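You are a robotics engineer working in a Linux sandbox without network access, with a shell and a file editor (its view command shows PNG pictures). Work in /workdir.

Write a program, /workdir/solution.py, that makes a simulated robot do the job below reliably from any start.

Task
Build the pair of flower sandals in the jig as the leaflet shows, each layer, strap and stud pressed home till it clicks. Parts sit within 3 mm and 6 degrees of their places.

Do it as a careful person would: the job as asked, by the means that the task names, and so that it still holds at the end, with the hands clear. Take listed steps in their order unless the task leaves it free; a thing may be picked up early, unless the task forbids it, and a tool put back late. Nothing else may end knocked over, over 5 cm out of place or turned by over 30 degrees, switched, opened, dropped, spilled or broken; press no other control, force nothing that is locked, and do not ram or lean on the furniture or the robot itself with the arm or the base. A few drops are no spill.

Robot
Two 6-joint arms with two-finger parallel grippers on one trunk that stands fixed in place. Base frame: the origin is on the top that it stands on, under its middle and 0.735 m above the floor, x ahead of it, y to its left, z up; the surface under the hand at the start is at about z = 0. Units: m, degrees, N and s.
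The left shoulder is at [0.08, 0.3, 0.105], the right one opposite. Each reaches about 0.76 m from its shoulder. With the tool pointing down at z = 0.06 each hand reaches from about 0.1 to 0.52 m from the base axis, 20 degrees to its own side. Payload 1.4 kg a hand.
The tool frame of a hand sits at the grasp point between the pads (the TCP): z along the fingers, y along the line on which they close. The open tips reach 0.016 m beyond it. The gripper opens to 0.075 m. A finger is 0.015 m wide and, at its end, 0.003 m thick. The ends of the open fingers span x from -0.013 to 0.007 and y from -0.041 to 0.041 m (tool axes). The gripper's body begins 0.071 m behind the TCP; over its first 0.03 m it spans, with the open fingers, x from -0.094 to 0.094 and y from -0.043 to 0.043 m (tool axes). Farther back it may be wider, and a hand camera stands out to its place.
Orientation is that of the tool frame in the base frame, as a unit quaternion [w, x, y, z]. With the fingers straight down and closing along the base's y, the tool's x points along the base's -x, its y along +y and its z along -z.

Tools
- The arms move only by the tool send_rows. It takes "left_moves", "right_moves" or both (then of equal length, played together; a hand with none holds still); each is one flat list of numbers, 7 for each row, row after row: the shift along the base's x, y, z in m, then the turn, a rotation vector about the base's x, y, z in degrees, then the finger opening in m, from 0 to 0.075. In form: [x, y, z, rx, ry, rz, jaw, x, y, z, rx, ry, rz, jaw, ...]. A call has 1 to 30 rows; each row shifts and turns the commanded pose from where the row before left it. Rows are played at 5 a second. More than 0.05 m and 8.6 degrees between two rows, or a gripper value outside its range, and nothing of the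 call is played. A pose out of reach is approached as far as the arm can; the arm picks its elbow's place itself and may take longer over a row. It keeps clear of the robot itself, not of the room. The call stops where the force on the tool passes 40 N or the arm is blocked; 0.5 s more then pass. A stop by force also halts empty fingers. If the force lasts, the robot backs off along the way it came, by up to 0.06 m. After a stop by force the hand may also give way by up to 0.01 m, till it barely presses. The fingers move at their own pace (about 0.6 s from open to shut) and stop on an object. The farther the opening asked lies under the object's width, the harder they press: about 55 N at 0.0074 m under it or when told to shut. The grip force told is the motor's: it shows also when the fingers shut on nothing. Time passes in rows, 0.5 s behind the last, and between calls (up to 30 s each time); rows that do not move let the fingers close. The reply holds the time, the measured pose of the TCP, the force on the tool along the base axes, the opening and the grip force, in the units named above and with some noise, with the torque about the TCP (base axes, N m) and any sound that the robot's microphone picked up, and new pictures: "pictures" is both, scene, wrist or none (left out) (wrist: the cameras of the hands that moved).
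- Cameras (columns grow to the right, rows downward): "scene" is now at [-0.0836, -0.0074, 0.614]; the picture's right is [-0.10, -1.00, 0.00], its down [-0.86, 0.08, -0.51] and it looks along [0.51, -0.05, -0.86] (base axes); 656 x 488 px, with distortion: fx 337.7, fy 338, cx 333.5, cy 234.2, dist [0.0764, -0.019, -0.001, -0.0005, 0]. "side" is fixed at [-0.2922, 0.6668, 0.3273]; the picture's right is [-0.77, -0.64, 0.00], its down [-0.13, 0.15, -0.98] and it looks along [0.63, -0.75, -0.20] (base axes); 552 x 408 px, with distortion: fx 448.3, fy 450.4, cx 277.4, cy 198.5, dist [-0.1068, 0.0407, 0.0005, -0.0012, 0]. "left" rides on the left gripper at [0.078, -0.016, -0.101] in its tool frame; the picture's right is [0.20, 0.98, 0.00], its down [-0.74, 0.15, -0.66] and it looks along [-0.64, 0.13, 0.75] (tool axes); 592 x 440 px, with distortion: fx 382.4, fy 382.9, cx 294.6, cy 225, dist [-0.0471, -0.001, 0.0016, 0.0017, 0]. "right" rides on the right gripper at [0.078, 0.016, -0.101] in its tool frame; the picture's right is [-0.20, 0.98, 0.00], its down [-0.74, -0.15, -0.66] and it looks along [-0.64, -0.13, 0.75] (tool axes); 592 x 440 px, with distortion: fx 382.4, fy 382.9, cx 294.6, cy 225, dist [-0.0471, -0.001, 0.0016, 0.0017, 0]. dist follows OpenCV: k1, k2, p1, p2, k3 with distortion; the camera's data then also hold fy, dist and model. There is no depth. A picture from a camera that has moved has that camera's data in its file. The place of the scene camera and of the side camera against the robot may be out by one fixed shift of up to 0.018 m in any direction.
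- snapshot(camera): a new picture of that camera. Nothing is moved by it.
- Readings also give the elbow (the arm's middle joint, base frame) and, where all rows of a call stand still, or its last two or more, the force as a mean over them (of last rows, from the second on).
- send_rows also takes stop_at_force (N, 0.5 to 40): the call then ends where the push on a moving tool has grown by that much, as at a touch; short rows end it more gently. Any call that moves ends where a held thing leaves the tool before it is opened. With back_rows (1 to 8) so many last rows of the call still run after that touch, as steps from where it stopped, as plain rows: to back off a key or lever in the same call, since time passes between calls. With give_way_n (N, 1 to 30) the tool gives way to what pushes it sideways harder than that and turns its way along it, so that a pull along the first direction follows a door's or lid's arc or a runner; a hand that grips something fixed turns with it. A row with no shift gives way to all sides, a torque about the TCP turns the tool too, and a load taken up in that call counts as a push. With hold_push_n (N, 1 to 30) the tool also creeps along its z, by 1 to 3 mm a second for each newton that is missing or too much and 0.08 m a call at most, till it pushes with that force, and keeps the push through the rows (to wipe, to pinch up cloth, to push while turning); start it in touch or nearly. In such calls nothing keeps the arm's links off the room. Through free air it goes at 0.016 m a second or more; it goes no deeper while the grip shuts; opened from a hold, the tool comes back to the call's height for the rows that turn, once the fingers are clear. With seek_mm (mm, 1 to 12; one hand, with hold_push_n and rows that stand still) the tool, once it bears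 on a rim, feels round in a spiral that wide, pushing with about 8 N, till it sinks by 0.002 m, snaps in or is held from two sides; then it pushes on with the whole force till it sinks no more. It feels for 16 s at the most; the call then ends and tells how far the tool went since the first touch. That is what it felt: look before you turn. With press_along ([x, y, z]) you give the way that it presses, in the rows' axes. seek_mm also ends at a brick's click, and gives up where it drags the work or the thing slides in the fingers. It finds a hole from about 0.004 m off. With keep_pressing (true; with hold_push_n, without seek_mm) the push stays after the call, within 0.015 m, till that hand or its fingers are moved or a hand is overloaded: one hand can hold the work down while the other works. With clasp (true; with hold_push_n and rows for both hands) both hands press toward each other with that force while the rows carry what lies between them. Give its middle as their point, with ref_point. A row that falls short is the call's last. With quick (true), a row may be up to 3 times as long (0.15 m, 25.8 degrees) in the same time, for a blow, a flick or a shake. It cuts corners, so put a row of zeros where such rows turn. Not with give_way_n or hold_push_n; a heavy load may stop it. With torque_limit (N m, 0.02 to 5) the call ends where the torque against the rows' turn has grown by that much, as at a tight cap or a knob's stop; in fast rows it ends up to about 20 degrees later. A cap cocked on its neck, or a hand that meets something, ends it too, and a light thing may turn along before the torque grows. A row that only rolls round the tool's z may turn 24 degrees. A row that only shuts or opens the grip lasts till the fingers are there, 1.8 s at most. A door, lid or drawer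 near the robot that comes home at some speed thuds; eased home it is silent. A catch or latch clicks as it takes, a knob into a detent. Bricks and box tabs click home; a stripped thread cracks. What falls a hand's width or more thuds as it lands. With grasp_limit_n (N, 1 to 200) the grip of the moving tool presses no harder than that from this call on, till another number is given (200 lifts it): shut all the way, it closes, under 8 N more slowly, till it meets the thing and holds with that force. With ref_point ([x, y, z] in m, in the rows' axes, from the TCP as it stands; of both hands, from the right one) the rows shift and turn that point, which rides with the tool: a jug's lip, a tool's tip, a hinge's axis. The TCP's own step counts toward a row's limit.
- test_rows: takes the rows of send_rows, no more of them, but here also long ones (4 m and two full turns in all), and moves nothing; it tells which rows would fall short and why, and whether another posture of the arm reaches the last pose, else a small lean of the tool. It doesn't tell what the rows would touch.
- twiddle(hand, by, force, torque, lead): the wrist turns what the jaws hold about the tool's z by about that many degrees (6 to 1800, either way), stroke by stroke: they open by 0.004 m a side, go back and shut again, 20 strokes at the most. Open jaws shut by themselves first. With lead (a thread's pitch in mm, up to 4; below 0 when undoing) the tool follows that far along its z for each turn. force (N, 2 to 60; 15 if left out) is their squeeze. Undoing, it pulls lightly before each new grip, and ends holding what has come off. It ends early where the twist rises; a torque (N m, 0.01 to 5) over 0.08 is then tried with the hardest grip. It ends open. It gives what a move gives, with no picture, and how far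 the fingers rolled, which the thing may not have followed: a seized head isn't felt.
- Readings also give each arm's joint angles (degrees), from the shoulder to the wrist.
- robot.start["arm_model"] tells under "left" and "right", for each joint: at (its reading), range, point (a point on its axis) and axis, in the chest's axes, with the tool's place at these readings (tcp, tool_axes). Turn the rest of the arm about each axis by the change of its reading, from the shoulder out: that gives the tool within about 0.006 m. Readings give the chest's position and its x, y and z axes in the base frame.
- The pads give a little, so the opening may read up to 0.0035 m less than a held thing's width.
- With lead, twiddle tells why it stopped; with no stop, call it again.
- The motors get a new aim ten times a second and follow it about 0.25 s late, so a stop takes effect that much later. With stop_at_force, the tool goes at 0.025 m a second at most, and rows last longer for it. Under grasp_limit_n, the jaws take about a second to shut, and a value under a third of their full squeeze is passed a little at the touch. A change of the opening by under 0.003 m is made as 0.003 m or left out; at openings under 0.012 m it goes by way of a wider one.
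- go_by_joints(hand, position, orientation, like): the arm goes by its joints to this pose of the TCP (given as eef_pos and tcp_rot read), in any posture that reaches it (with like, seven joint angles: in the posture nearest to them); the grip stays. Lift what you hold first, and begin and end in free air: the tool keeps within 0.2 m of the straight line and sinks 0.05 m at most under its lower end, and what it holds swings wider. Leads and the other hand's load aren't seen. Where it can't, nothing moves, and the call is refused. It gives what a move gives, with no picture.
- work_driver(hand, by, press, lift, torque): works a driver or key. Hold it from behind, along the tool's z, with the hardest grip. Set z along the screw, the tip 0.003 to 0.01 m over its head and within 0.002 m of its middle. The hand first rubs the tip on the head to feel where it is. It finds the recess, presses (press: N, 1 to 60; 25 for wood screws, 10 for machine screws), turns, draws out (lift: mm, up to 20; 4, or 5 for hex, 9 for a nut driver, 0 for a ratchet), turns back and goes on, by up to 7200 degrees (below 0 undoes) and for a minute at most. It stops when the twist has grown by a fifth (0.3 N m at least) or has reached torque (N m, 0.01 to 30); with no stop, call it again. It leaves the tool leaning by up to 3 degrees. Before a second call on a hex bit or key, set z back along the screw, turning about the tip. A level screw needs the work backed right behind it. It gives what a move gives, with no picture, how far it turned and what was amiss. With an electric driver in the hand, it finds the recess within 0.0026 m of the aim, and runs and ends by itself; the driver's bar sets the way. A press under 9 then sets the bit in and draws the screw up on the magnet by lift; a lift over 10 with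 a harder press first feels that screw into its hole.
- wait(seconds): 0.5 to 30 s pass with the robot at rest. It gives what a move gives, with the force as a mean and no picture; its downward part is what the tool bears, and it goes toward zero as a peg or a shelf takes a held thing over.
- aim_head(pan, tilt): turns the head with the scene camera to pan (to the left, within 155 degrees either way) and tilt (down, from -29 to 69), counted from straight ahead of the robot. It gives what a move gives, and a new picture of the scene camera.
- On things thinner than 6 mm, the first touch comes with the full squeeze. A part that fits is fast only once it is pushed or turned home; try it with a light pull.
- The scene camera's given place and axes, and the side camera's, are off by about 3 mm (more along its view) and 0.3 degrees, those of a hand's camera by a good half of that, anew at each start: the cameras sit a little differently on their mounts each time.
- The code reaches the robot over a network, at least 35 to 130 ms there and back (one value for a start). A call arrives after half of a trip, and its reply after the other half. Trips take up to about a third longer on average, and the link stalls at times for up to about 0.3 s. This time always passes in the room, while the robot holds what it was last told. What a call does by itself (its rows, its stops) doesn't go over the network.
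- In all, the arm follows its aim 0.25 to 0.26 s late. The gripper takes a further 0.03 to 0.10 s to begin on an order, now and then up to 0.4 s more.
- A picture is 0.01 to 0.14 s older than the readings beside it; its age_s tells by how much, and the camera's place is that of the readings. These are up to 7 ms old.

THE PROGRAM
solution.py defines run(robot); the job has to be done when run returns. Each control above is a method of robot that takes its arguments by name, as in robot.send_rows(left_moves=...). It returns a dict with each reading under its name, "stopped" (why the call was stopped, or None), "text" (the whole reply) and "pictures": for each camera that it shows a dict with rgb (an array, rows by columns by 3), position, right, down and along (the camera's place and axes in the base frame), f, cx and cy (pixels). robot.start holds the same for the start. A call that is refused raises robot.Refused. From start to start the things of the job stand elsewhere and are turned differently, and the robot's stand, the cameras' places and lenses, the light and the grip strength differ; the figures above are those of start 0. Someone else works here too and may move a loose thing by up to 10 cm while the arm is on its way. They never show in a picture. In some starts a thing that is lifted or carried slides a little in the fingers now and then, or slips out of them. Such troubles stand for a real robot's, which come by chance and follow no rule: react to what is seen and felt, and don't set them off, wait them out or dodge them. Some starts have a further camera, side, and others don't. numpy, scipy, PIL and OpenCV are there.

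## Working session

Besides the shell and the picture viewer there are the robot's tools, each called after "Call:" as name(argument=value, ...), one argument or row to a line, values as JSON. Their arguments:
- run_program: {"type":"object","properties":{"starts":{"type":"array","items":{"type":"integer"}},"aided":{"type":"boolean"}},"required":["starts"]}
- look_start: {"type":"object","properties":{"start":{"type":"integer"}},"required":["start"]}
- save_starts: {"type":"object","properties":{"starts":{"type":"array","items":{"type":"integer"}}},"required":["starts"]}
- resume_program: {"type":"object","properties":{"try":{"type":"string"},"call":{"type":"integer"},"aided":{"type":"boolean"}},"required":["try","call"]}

Start 0 reads:
clock: 0.0
left_eef_pos: [0.3975, 0.2978, 0.1241]
left_tcp_rot: [-0.001, -0.002, 1.0, -0.001]
left_ft_force: [-0.7, -0.6, 0.0]
left_moment: [-0.01, 0.02, -0.03]
left_grip_width: 0.075
left_finger_force: 0.2
left_joint angles: [0.3, 24.7, 0.0, 74.7, 80.7, 89.9, 0.4]
left_elbow: [0.1901, 0.299, 0.345]
right_eef_pos: [0.3992, -0.2979, 0.131]
right_tcp_rot: [0.004, 0.001, 1.0, 0.001]
right_ft_force: [-0.2, 0.2, -0.6]
right_moment: [0.0, 0.01, 0.0]
right_grip_width: 0.075
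right_finger_force: 0.1
right_joint angles: [0.3, 24.7, 0.0, 72.9, 81.9, 89.9, 0.4]
right_elbow: [0.1901, -0.2991, 0.345]
chest position: [-0.0002, -0.0001, 0.1052]
chest axes: [[1.0, 0.0, 0.0], [0.0, 1.0, 0.0], [0.0, 0.0, 1.0]]
head pan, tilt: [-5.6, 59.2]
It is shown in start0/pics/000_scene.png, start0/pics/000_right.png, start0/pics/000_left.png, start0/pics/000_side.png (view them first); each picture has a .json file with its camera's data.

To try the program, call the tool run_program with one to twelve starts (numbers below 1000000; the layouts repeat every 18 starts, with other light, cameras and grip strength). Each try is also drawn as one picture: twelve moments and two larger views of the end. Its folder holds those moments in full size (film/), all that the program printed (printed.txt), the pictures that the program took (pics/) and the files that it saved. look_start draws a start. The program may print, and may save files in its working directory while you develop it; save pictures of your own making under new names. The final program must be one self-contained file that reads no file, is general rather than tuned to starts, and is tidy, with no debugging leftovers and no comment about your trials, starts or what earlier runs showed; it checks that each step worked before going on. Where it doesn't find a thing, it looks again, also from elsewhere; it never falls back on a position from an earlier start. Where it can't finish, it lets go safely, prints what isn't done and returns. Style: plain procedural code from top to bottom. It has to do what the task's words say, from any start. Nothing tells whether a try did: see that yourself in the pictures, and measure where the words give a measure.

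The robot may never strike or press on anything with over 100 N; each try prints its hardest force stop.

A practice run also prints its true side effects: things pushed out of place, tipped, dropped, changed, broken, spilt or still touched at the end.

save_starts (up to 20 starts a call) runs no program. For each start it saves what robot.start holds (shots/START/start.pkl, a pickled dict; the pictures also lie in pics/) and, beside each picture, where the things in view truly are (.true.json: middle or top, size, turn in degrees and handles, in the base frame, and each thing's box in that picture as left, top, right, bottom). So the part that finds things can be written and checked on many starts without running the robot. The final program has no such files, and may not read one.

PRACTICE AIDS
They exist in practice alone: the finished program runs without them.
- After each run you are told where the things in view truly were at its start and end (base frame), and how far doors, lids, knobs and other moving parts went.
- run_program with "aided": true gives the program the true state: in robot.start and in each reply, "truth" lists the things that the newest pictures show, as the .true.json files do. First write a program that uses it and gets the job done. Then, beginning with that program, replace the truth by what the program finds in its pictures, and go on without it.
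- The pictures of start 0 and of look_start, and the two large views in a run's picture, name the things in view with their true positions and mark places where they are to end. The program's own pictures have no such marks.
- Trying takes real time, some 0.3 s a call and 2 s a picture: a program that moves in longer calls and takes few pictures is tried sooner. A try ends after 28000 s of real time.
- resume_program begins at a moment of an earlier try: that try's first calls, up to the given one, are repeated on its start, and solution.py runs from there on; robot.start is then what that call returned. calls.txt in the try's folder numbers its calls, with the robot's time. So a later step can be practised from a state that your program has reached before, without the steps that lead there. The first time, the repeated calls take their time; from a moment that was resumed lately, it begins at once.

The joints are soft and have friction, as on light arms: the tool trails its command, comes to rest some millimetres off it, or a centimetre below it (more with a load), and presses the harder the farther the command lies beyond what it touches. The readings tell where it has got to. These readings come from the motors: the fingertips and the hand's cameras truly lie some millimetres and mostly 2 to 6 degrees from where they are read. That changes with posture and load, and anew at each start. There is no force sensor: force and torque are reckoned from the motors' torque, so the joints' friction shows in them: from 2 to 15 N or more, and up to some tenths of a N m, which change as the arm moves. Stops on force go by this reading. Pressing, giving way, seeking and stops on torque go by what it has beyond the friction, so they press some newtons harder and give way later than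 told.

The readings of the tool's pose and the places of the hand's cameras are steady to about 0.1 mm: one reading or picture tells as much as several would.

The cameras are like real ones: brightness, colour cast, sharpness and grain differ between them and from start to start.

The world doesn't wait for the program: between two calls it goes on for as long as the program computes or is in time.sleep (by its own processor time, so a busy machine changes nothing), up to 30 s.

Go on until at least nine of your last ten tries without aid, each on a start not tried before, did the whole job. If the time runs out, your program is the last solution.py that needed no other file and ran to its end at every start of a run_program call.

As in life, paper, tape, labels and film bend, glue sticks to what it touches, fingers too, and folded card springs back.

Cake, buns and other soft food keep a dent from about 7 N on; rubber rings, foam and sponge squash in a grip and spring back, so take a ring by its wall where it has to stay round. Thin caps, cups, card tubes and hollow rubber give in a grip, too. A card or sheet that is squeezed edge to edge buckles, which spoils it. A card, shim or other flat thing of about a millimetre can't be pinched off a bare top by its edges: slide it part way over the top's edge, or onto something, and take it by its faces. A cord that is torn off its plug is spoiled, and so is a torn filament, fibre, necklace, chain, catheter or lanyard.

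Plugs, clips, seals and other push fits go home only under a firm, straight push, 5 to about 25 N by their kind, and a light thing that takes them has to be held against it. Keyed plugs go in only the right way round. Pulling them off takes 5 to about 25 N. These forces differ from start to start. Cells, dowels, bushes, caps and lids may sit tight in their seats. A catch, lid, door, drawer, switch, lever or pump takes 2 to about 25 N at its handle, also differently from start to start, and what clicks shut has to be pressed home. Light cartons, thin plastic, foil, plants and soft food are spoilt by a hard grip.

```bash
cd /workdir; ls -laR . | head -50; for f in start0/pics/*.json; do echo $f; cat $f; echo; done; nproc; free -g; python3 -c "import sys,cv2,scipy,numpy;print(sys.version,cv2.__version__,scipy.__version__,numpy.__version__)"
```

```text
.:
total 16
drwxr-xr-x  4 agent agent 4096 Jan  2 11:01 .
drwxr-xr-x 22 root  root  4096 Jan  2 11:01 ..
drwxr-xr-x  2 agent agent 4096 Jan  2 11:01 pics
drwxr-xr-x  3 agent agent 4096 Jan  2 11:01 start0

./pics:
total 8
drwxr-xr-x 2 agent agent 4096 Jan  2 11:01 .
drwxr-xr-x 4 agent agent 4096 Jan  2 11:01 ..

./start0:
total 12
drwxr-xr-x 3 agent agent 4096 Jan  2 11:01 .
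drwxr-xr-x 4 agent agent 4096 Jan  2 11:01 ..
drwxr-xr-x 2 agent agent 4096 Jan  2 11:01 pics

./start0/pics:
total 1588
drwxr-xr-x 2 agent agent   4096 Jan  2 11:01 .
drwxr-xr-x 3 agent agent   4096 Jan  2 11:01 ..
-rw-r--r-- 1 agent agent    275 Jan  1  1970 000_left.json
-rw-r--r-- 1 agent agent 367828 Jan  1  1970 000_left.png
-rw-r--r-- 1 agent agent    276 Jan  1  1970 000_right.json
-rw-r--r-- 1 agent agent 367840 Jan  1  1970 000_right.png
-rw-r--r-- 1 agent agent    277 Jan  1  1970 000_scene.json
-rw-r--r-- 1 agent agent 495126 Jan  1  1970 000_scene.png
-rw-r--r-- 1 agent agent    279 Jan  1  1970 000_side.json
-rw-r--r-- 1 agent agent 367532 Jan  1  1970 000_side.png
start0/pics/000_left.json
{"position": [0.3179, 0.2823, 0.2251], "right": [-0.2056, 0.9786, -0.0031], "down": [0.739, 0.1573, 0.655], "along": [0.6416, 0.1323, -0.7555], "f": 382.4, "cx": 294.6, "cy": 225.0, "fy": 382.9, "dist": [-0.0471, -0.001, 0.0016, 0.0017, 0], "model": "radial", "age_s": 0.038}
start0/pics/000_right.json
{"position": [0.3211, -0.2811, 0.2311], "right": [0.2047, 0.9788, 0.0009], "down": [0.7326, -0.1538, 0.663], "along": [0.6491, -0.135, -0.7487], "f": 382.4, "cx": 294.6, "cy": 225.0, "fy": 382.9, "dist": [-0.0471, -0.001, 0.0016, 0.0017, 0], "model": "radial", "age_s": 0.032}
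start0/pics/000_scene.json
{"position": [-0.0836, -0.0074, 0.614], "right": [-0.097, -0.9953, 0.0], "down": [-0.8551, 0.0833, -0.5118], "along": [0.5094, -0.0496, -0.8591], "f": 337.7, "cx": 333.5, "cy": 234.2, "fy": 338.0, "dist": [0.0764, -0.019, -0.001, -0.0005, 0], "model": "radial", "age_s": 0.041}
start0/pics/000_side.json
{"position": [-0.2922, 0.6668, 0.3273], "right": [-0.7677, -0.6408, 0.0], "down": [-0.1282, 0.1536, -0.9798], "along": [0.6279, -0.7522, -0.2001], "f": 448.3, "cx": 277.4, "cy": 198.5, "fy": 450.4, "dist": [-0.1068, 0.0407, 0.0005, -0.0012, 0], "model": "radial", "age_s": 0.089}
2
               total        used        free      shared  buff/cache   available
Mem:               3           0           3           0           0           3
Swap:              0           0           0
3.13.15 (main, Aug  5 2026, 12:25:43) [GCC 15.3.0] 4.12.0 1.16.1 2.3.5
```

View /workdir/start0/pics/000_scene.png

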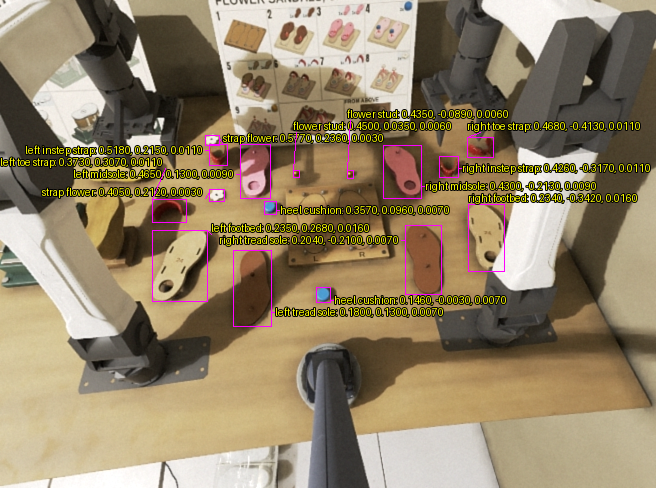

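View /workdir/start0/pics/000_right.png

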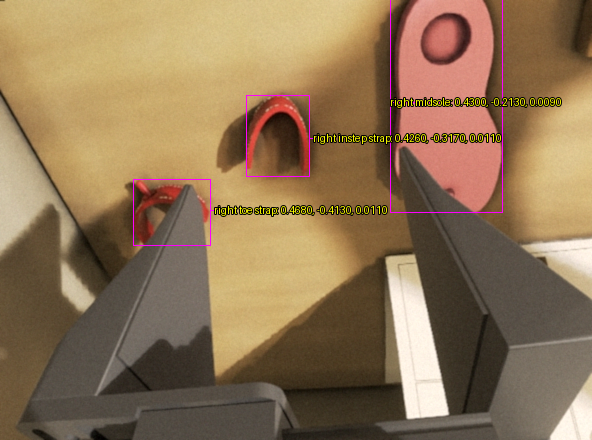

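View /workdir/start0/pics/000_left.png

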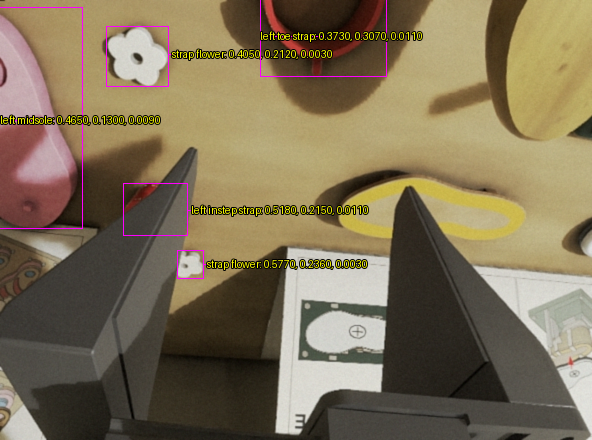

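View /workdir/start0/pics/000_side.png

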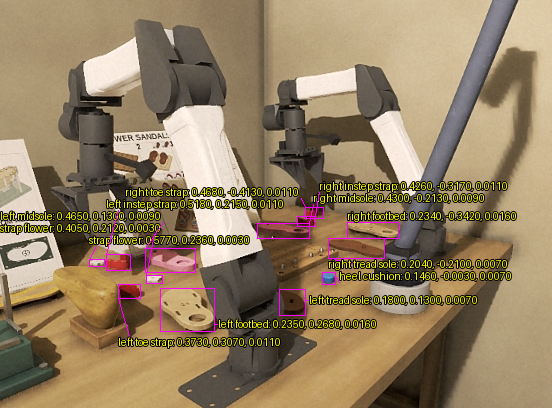

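Call:
save_starts(
  starts=[0,1,2,3,4,5,6,7,8,9,10,11,12,13,14,15,16,17],
)

```text
shots/0: start.pkl, pics/000_scene.true.json, pics/000_right.true.json, pics/000_left.true.json, pics/000_side.true.json
shots/1: start.pkl, pics/000_scene.true.json, pics/000_right.true.json, pics/000_left.true.json, pics/000_side.true.json
shots/2: start.pkl, pics/000_scene.true.json, pics/000_right.true.json, pics/000_left.true.json, pics/000_side.true.json
shots/3: start.pkl, pics/000_scene.true.json, pics/000_right.true.json, pics/000_left.true.json, pics/000_side.true.json
shots/4: start.pkl, pics/000_scene.true.json, pics/000_right.true.json, pics/000_left.true.json, pics/000_side.true.json
shots/5: start.pkl, pics/000_scene.true.json, pics/000_right.true.json, pics/000_left.true.json, pics/000_side.true.json
shots/6: start.pkl, pics/000_scene.true.json, pics/000_right.true.json, pics/000_left.true.json, pics/000_side.true.json
shots/7: start.pkl, pics/000_scene.true.json, pics/000_right.true.json, pics/000_left.true.json, pics/000_side.true.json
shots/8: start.pkl, pics/000_scene.true.json, pics/000_right.true.json, pics/000_left.true.json, pics/000_side.true.json
shots/9: start.pkl, pics/000_scene.true.json, pics/000_right.true.json, pics/000_left.true.json, pics/000_side.true.json
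shots/10: start.pkl, pics/000_scene.true.json, pics/000_right.true.json, pics/000_left.true.json, pics/000_side.true.json
shots/11: start.pkl, pics/000_scene.true.json, pics/000_right.true.json, pics/000_left.true.json, pics/000_side.true.json
shots/12: start.pkl, pics/000_scene.true.json, pics/000_right.true.json, pics/000_left.true.json, pics/000_side.true.json
shots/13: start.pkl, pics/000_scene.true.json, pics/000_right.true.json, pics/000_left.true.json, pics/000_side.true.json
shots/14: start.pkl, pics/000_scene.true.json, pics/000_right.true.json, pics/000_left.true.json, pics/000_side.true.json
shots/15: start.pkl, pics/000_scene.true.json, pics/000_right.true.json, pics/000_left.true.json, pics/000_side.true.json
shots/16: start.pkl, pics/000_scene.true.json, pics/000_right.true.json, pics/000_left.true.json, pics/000_side.true.json
shots/17: start.pkl, pics/000_scene.true.json, pics/000_right.true.json, pics/000_left.true.json, pics/000_side.true.json
```

```bash
cd /workdir; ls shots/0 shots/0/pics; cat shots/0/pics/000_scene.true.json; echo; python3 -c "
import pickle
d=pickle.load(open('shots/0/start.pkl','rb'))
for k,v in d.items():
    if k=='pictures':
        for c,p in v.items():
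            print(c,{a:(b if a!='rgb' else b.shape) for a,b in p.items()})
    else: print(k,':',v)
"
```

```text
shots/0:
pics
start.pkl

shots/0/pics:
000_left.json
000_left.png
000_left.true.json
000_right.json
000_right.png
000_right.true.json
000_scene.json
000_scene.png
000_scene.true.json
000_side.json
000_side.png
000_side.true.json
{"time_s": 0.0, "things": [{"name": "left tread sole", "centre": [0.18, 0.13, 0.007], "size": [0.151, 0.067, 0.014], "yaw": -180.0, "tilt": 0, "foot_top_z": [0.0, 0.014], "box": [233, 250, 271, 326]}, {"name": "heel cushion", "centre": [0.146, -0.003, 0.007], "size": [0.025, 0.025, 0.013], "yaw": -145.0, "tilt": 0, "foot_top_z": [0.0, 0.013], "box": [316, 287, 330, 302]}, {"name": "strap flower", "centre": [0.577, 0.236, 0.003], "size": [0.03, 0.029, 0.006], "yaw": 67.0, "tilt": 0, "foot_top_z": [0.0, 0.006], "box": [205, 135, 219, 145]}, {"name": "right tread sole", "centre": [0.204, -0.21, 0.007], "size": [0.151, 0.067, 0.014], "yaw": -7.0, "tilt": 0, "foot_top_z": [0.0, 0.014], "box": [405, 225, 441, 294]}, {"name": "heel cushion", "centre": [0.357, 0.096, 0.007], "size": [0.025, 0.025, 0.013], "yaw": 61.0, "tilt": 0, "foot_top_z": [0.0, 0.013], "box": [264, 201, 276, 214]}, {"name": "strap flower", "centre": [0.405, 0.212, 0.003], "size": [0.03, 0.029, 0.006], "yaw": 99.0, "tilt": 0, "foot_top_z": [0.0, 0.006], "box": [209, 189, 224, 201]}, {"name": "left midsole", "centre": [0.465, 0.13, 0.009], "size": [0.151, 0.067, 0.017], "yaw": 0.0, "tilt": 0, "foot_top_z": [0.0, 0.017], "box": [240, 144, 270, 198]}, {"name": "left footbed", "centre": [0.235, 0.268, 0.016], "size": [0.151, 0.067, 0.007], "yaw": -19.0, "tilt": 0, "foot_top_z": [0.012, 0.019], "box": [152, 230, 207, 301]}, {"name": "left toe strap", "centre": [0.373, 0.307, 0.011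], "size": [0.03, 0.055, 0.048], "yaw": 91.0, "tilt": 91, "foot_top_z": [-0.007, 0.03], "box": [152, 199, 186, 222]}, {"name": "left instep strap", "centre": [0.518, 0.215, 0.011], "size": [0.028, 0.039, 0.046], "yaw": -86.0, "tilt": 91, "foot_top_z": [-0.007, 0.028], "box": [209, 144, 227, 165]}, {"name": "flower stud", "centre": [0.45, 0.035, 0.006], "size": [0.014, 0.014, 0.012], "yaw": -87.0, "tilt": 0, "foot_top_z": [0.0, 0.013], "box": [293, 170, 299, 177]}, {"name": "right midsole", "centre": [0.43, -0.213, 0.009], "size": [0.151, 0.067, 0.017], "yaw": 5.0, "tilt": 0, "foot_top_z": [0.0, 0.017], "box": [383, 145, 421, 198]}, {"name": "right footbed", "centre": [0.234, -0.342, 0.016], "size": [0.151, 0.067, 0.007], "yaw": -11.0, "tilt": 0, "foot_top_z": [0.012, 0.019], "box": [468, 204, 504, 271]}, {"name": "right toe strap", "centre": [0.468, -0.413, 0.011], "size": [0.03, 0.055, 0.048], "yaw": 120.0, "tilt": 91, "foot_top_z": [-0.007, 0.03], "box": [467, 137, 493, 157]}, {"name": "right instep strap", "centre": [0.426, -0.317, 0.011], "size": [0.028, 0.039, 0.046], "yaw": 80.0, "tilt": 91, "foot_top_z": [-0.007, 0.028], "box": [439, 156, 458, 177]}, {"name": "flower stud", "centre": [0.435, -0.089, 0.006], "size": [0.014, 0.014, 0.012], "yaw": 95.0, "tilt": 0, "foot_top_z": [0.0, 0.013], "box": [347, 170, 353, 178]}]}
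stopped : None
text : clock: 0.0
left_eef_pos: [0.3975, 0.2978, 0.1241]
left_tcp_rot: [-0.001, -0.002, 1.0, -0.001]
left_ft_force: [-0.7, -0.6, 0.0]
left_moment: [-0.01, 0.02, -0.03]
left_grip_width: 0.075
left_finger_force: 0.2
left_joint angles: [0.3, 24.7, 0.0, 74.7, 80.7, 89.9, 0.4]
left_elbow: [0.1901, 0.299, 0.345]
right_eef_pos: [0.3992, -0.2979, 0.131]
right_tcp_rot: [0.004, 0.001, 1.0, 0.001]
right_ft_force: [-0.2, 0.2, -0.6]
right_moment: [0.0, 0.01, 0.0]
right_grip_width: 0.075
right_finger_force: 0.1
right_joint angles: [0.3, 24.7, 0.0, 72.9, 81.9, 89.9, 0.4]
right_elbow: [0.1901, -0.2991, 0.345]
chest position: [-0.0002, -0.0001, 0.1052]
chest axes: [[1.0, 0.0, 0.0], [0.0, 1.0, 0.0], [0.0, 0.0, 1.0]]
head pan, tilt: [-5.6, 59.2]
clock : 0.0
left_eef_pos : [0.3975, 0.2978, 0.1241]
left_tcp_rot : [-0.001, -0.002, 1.0, -0.001]
left_ft_force : [-0.7, -0.6, 0.0]
left_moment : [-0.01, 0.02, -0.03]
left_grip_width : 0.075
left_finger_force : 0.2
left_joint angles : [0.3, 24.7, 0.0, 74.7, 80.7, 89.9, 0.4]
left_elbow : [0.1901, 0.299, 0.345]
right_eef_pos : [0.3992, -0.2979, 0.131]
right_tcp_rot : [0.004, 0.001, 1.0, 0.001]
right_ft_force : [-0.2, 0.2, -0.6]
right_moment : [0.0, 0.01, 0.0]
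right_grip_width : 0.075
right_finger_force : 0.1
right_joint angles : [0.3, 24.7, 0.0, 72.9, 81.9, 89.9, 0.4]
right_elbow : [0.1901, -0.2991, 0.345]
chest position : [-0.0002, -0.0001, 0.1052]
chest axes : [[1.0, 0.0, 0.0], [0.0, 1.0, 0.0], [0.0, 0.0, 1.0]]
head pan, tilt : [-5.6, 59.2]
scene {'position': array([-0.0836, -0.0074,  0.614 ]), 'right': array([-0.097 , -0.9953,  0.    ]), 'down': array([-0.8551,  0.0833, -0.5118]), 'along': array([ 0.5094, -0.0496, -0.8591]), 'f': 337.7, 'cx': 333.5, 'cy': 234.2, 'fy': 338.0, 'dist': array([ 0.0764, -0.019 , -0.001 , -0.0005,  0.    ]), 'model': 'radial', 'age_s': 0.041, 'rgb': (488, 656, 3)}
right {'position': array([ 0.3211, -0.2811,  0.2311]), 'right': array([2.047e-01, 9.788e-01, 9.000e-04]), 'down': array([ 0.7326, -0.1538,  0.663 ]), 'along': array([ 0.6491, -0.135 , -0.7487]), 'f': 382.4, 'cx': 294.6, 'cy': 225.0, 'fy': 382.9, 'dist': array([-0.0471, -0.001 ,  0.0016,  0.0017,  0.    ]), 'model': 'radial', 'age_s': 0.032, 'rgb': (440, 592, 3)}
left {'position': array([0.3179, 0.2823, 0.2251]), 'right': array([-0.2056,  0.9786, -0.0031]), 'down': array([0.739 , 0.1573, 0.655 ]), 'along': array([ 0.6416,  0.1323, -0.7555]), 'f': 382.4, 'cx': 294.6, 'cy': 225.0, 'fy': 382.9, 'dist': array([-0.0471, -0.001 ,  0.0016,  0.0017,  0.    ]), 'model': 'radial', 'age_s': 0.038, 'rgb': (440, 592, 3)}
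side {'position': array([-0.2922,  0.6668,  0.3273]), 'right': array([-0.7677, -0.6408,  0.    ]), 'down': array([-0.1282,  0.1536, -0.9798]), 'along': array([ 0.6279, -0.7522, -0.2001]), 'f': 448.3, 'cx': 277.4, 'cy': 198.5, 'fy': 450.4, 'dist': array([-0.1068,  0.0407,  0.0005, -0.0012,  0.    ]), 'model': 'radial', 'age_s': 0.089, 'rgb': (408, 552, 3)}
arm_model : {'left': {'at': [0.26, 24.68, 0.0, 74.69, 80.71, 89.9, 0.43], 'range': [[-148.0, 173.0], [-88.0, 118.0], [0.0, 0.0], [2.0, 175.0], [-88.0, 88.0], [2.0, 178.0], [-118.0, 118.0]], 'point': [[0.06, 0.3, -0.0409], [0.08, 0.2999, 0.0], [0.08, 0.2999, 0.0], [0.1902, 0.2994, 0.2399], [0.4417, 0.2982, 0.2593], [0.4811, 0.2981, 0.1852], [0.4416, 0.2982, 0.15]], 'axis': [[0.0, 0.0, -1.0], [0.0046, 1.0, 0.0], [0.0, 0.0, 0.0], [0.0046, 1.0, 0.0], [0.0046, 1.0, 0.0], [1.0, -0.0046, -0.0013], [0.0013, 0.0018, 1.0]], 'slides': [False, False, False, False, False, False, False], 'tcp': [0.3974, 0.2978, 0.019], 'tool_axes': [[-1.0, -0.0028, 0.0014], [-0.0028, 1.0, -0.0018], [-0.0013, -0.0018, -1.0]]}, 'right': {'at': [0.26, 24.7, 0.0, 72.95, 81.86, 89.94, 0.36], 'range': [[-148.0, 173.0], [-88.0, 118.0], [0.0, 0.0], [2.0, 175.0], [-88.0, 88.0], [2.0, 178.0], [-118.0, 118.0]], 'point': [[0.06, -0.3, -0.0409], [0.08, -0.2999, 0.0], [0.08, -0.2999, 0.0], [0.1903, -0.2994, 0.2399], [0.4411, -0.2982, 0.2667], [0.4813, -0.2981, 0.193], [0.4421, -0.2982, 0.1574]], 'axis': [[0.0, 0.0, 1.0], [-0.0045, 1.0, 0.0], [0.0, 0.0, 0.0], [-0.0045, 1.0, 0.0], [-0.0045, 1.0, 0.0], [-1.0, -0.0045, -0.0085], [0.0085, 0.001, -1.0]], 'slides': [False, False, False, False, False, False, False], 'tcp': [0.3992, -0.298, 0.026], 'tool_axes': [[-1.0, 0.0018, -0.0085], [0.0018, 1.0, 0.001], [0.0085, 0.001, -1.0]]}}
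```

```bash
cd /workdir; mkdir -p view; python3 -c "
import pickle,cv2,numpy as np
ims=[]
for s in range(18):
    d=pickle.load(open(f'shots/{s}/start.pkl','rb'))
    ims.append(d['pictures']['scene']['rgb'][:,:,::-1])
    print(s,d['head pan, tilt'],d['pictures']['scene']['position'],d['pictures']['scene']['f'],d['pictures']['scene']['rgb'].shape,list(d['pictures'].keys()),d['left_eef_pos'],d['right_eef_pos'],d['pictures']['left']['f'],d['pictures']['left']['rgb'].shape, d['chest position'])
cv2.imwrite('view/s0.png',cv2.resize(ims[0],None,fx=2.5,fy=2.5,interpolation=cv2.INTER_CUBIC))
ims=[cv2.resize(i,(656,488)) for i in ims]
for k in range(3):
    cv2.imwrite(f'view/all{k}.png',np.vstack([np.hstack(ims[k*6:k*6+3]),np.hstack(ims[k*6+3:k*6+6])]))
"
```

```text
0 [-5.6, 59.2] [-0.0836 -0.0074  0.614 ] 337.7 (488, 656, 3) ['scene', 'right', 'left', 'side'] [0.3975, 0.2978, 0.1241] [0.3992, -0.2979, 0.131] 382.4 (440, 592, 3) [-0.0002, -0.0001, 0.1052]
1 [-3.2, 55.4] [-0.0782 -0.0046  0.6193] 275.1 (488, 656, 3) ['scene', 'right', 'left', 'side'] [0.3985, 0.2977, 0.1312] [0.3975, -0.2979, 0.131] 382.4 (440, 592, 3) [-0.0001, 0.0001, 0.105]
2 [-36.6, 54.9] [-0.0938 -0.0491  0.6199] 301.3 (488, 656, 3) ['scene', 'right', 'left', 'side'] [0.399, 0.2977, 0.131] [0.1589, -0.5399, 0.1304] 382.4 (440, 592, 3) [0.0001, 0.0002, 0.105]
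3 [-22.8, 64.3] [-0.0961 -0.0268  0.6075] 302.6 (488, 656, 3) ['scene', 'right', 'left', 'side'] [0.3973, 0.2977, 0.132] [0.3986, -0.298, 0.1306] 382.4 (440, 592, 3) [0.0001, -0.0001, 0.105]
4 [-22.8, 64.3] [-0.0961 -0.0269  0.6075] 263.9 (488, 656, 3) ['scene', 'right', 'left', 'side'] [0.3973, 0.2978, 0.1324] [0.3992, -0.298, 0.1306] 382.4 (440, 592, 3) [0.0002, -0.0001, 0.1051]
5 [-7.7, 54.0] [-0.0771 -0.0111  0.6213] 246.1 (488, 656, 3) ['scene', 'right', 'left', 'side'] [0.3992, 0.2977, 0.1203] [0.3971, -0.2982, 0.131] 382.4 (440, 592, 3) [-0.0001, -0.0001, 0.1049]
6 [-7.2, 58.5] [-0.0829 -0.0097  0.6149] 326.9 (488, 656, 3) ['scene', 'right', 'left', 'side'] [0.397, 0.298, 0.1317] [0.3998, -0.2972, 0.1304] 382.4 (440, 592, 3) [-0.0001, -0.0, 0.1052]
7 [-2.5, 58.3] [-0.082  -0.0034  0.6153] 288.4 (488, 656, 3) ['scene', 'right', 'left', 'side'] [0.3974, 0.298, 0.1319] [0.3967, -0.298, 0.131] 382.4 (440, 592, 3) [0.0, -0.0001, 0.105]
8 [-12.4, 62.9] [-0.0903 -0.0152  0.6092] 250.6 (488, 656, 3) ['scene', 'right', 'left', 'side'] [0.3996, 0.2977, 0.1101] [0.3985, -0.2983, 0.1306] 382.4 (440, 592, 3) [0.0, 0.0001, 0.1051]
9 [-4.2, 63.4] [-0.0895 -0.0051  0.6086] 268.6 (488, 656, 3) ['scene', 'right', 'left', 'side'] [0.3995, 0.298, 0.1117] [0.3983, -0.2978, 0.131] 382.4 (440, 592, 3) [-0.0001, 0.0001, 0.105]
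10 [-0.6, 56.3] [-0.0793 -0.0009  0.618 ] 325.2 (488, 656, 3) ['scene', 'right', 'left', 'side'] [0.3976, 0.2976, 0.1328] [0.3974, -0.2976, 0.1316] 382.4 (440, 592, 3) [0.0, -0.0, 0.1049]
11 [-32.9, 63.7] [-0.101  -0.0381  0.6082] 257.7 (488, 656, 3) ['scene', 'right', 'left', 'side'] [0.3974, 0.2975, 0.1312] [0.398, -0.2979, 0.1307] 382.4 (440, 592, 3) [0.0, 0.0001, 0.105]
12 [-19.9, 53.5] [-0.0806 -0.0287  0.6221] 291.1 (488, 656, 3) ['scene', 'right', 'left', 'side'] [0.3997, 0.2976, 0.1133] [0.3976, -0.2997, 0.132] 382.4 (440, 592, 3) [0.0001, -0.0, 0.1049]
13 [-7.7, 62.0] [-0.0878 -0.0098  0.6104] 270.1 (488, 656, 3) ['scene', 'right', 'left', 'side'] [0.3971, 0.2981, 0.1324] [0.3985, -0.2975, 0.1307] 382.4 (440, 592, 3) [-0.0002, 0.0001, 0.1049]
14 [-4.6, 58.3] [-0.0823 -0.0062  0.6152] 325.4 (488, 656, 3) ['scene', 'right', 'left', 'side'] [0.3982, 0.2976, 0.1342] [0.3981, -0.2983, 0.131] 382.4 (440, 592, 3) [-0.0002, 0.0, 0.1048]
15 [-11.1, 55.7] [-0.0799 -0.0156  0.6189] 316.2 (488, 656, 3) ['scene', 'right', 'left', 'side'] [0.3983, 0.2979, 0.1304] [0.3994, -0.2978, 0.1303] 382.4 (440, 592, 3) [0.0, 0.0, 0.1049]
16 [-0.7, 57.3] [-0.0806 -0.0009  0.6166] 296.1 (488, 656, 3) ['scene', 'right', 'left', 'side'] [0.3979, 0.2976, 0.1346] [0.3985, -0.2977, 0.1307] 382.4 (440, 592, 3) [0.0, -0.0001, 0.1051]
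17 [-12.2, 63.3] [-0.0907 -0.015   0.6087] 251.8 (488, 656, 3) ['scene', 'right', 'left', 'side'] [0.397, 0.2978, 0.1326] [0.3988, -0.2978, 0.1308] 382.4 (440, 592, 3) [-0.0, 0.0, 0.105]
```

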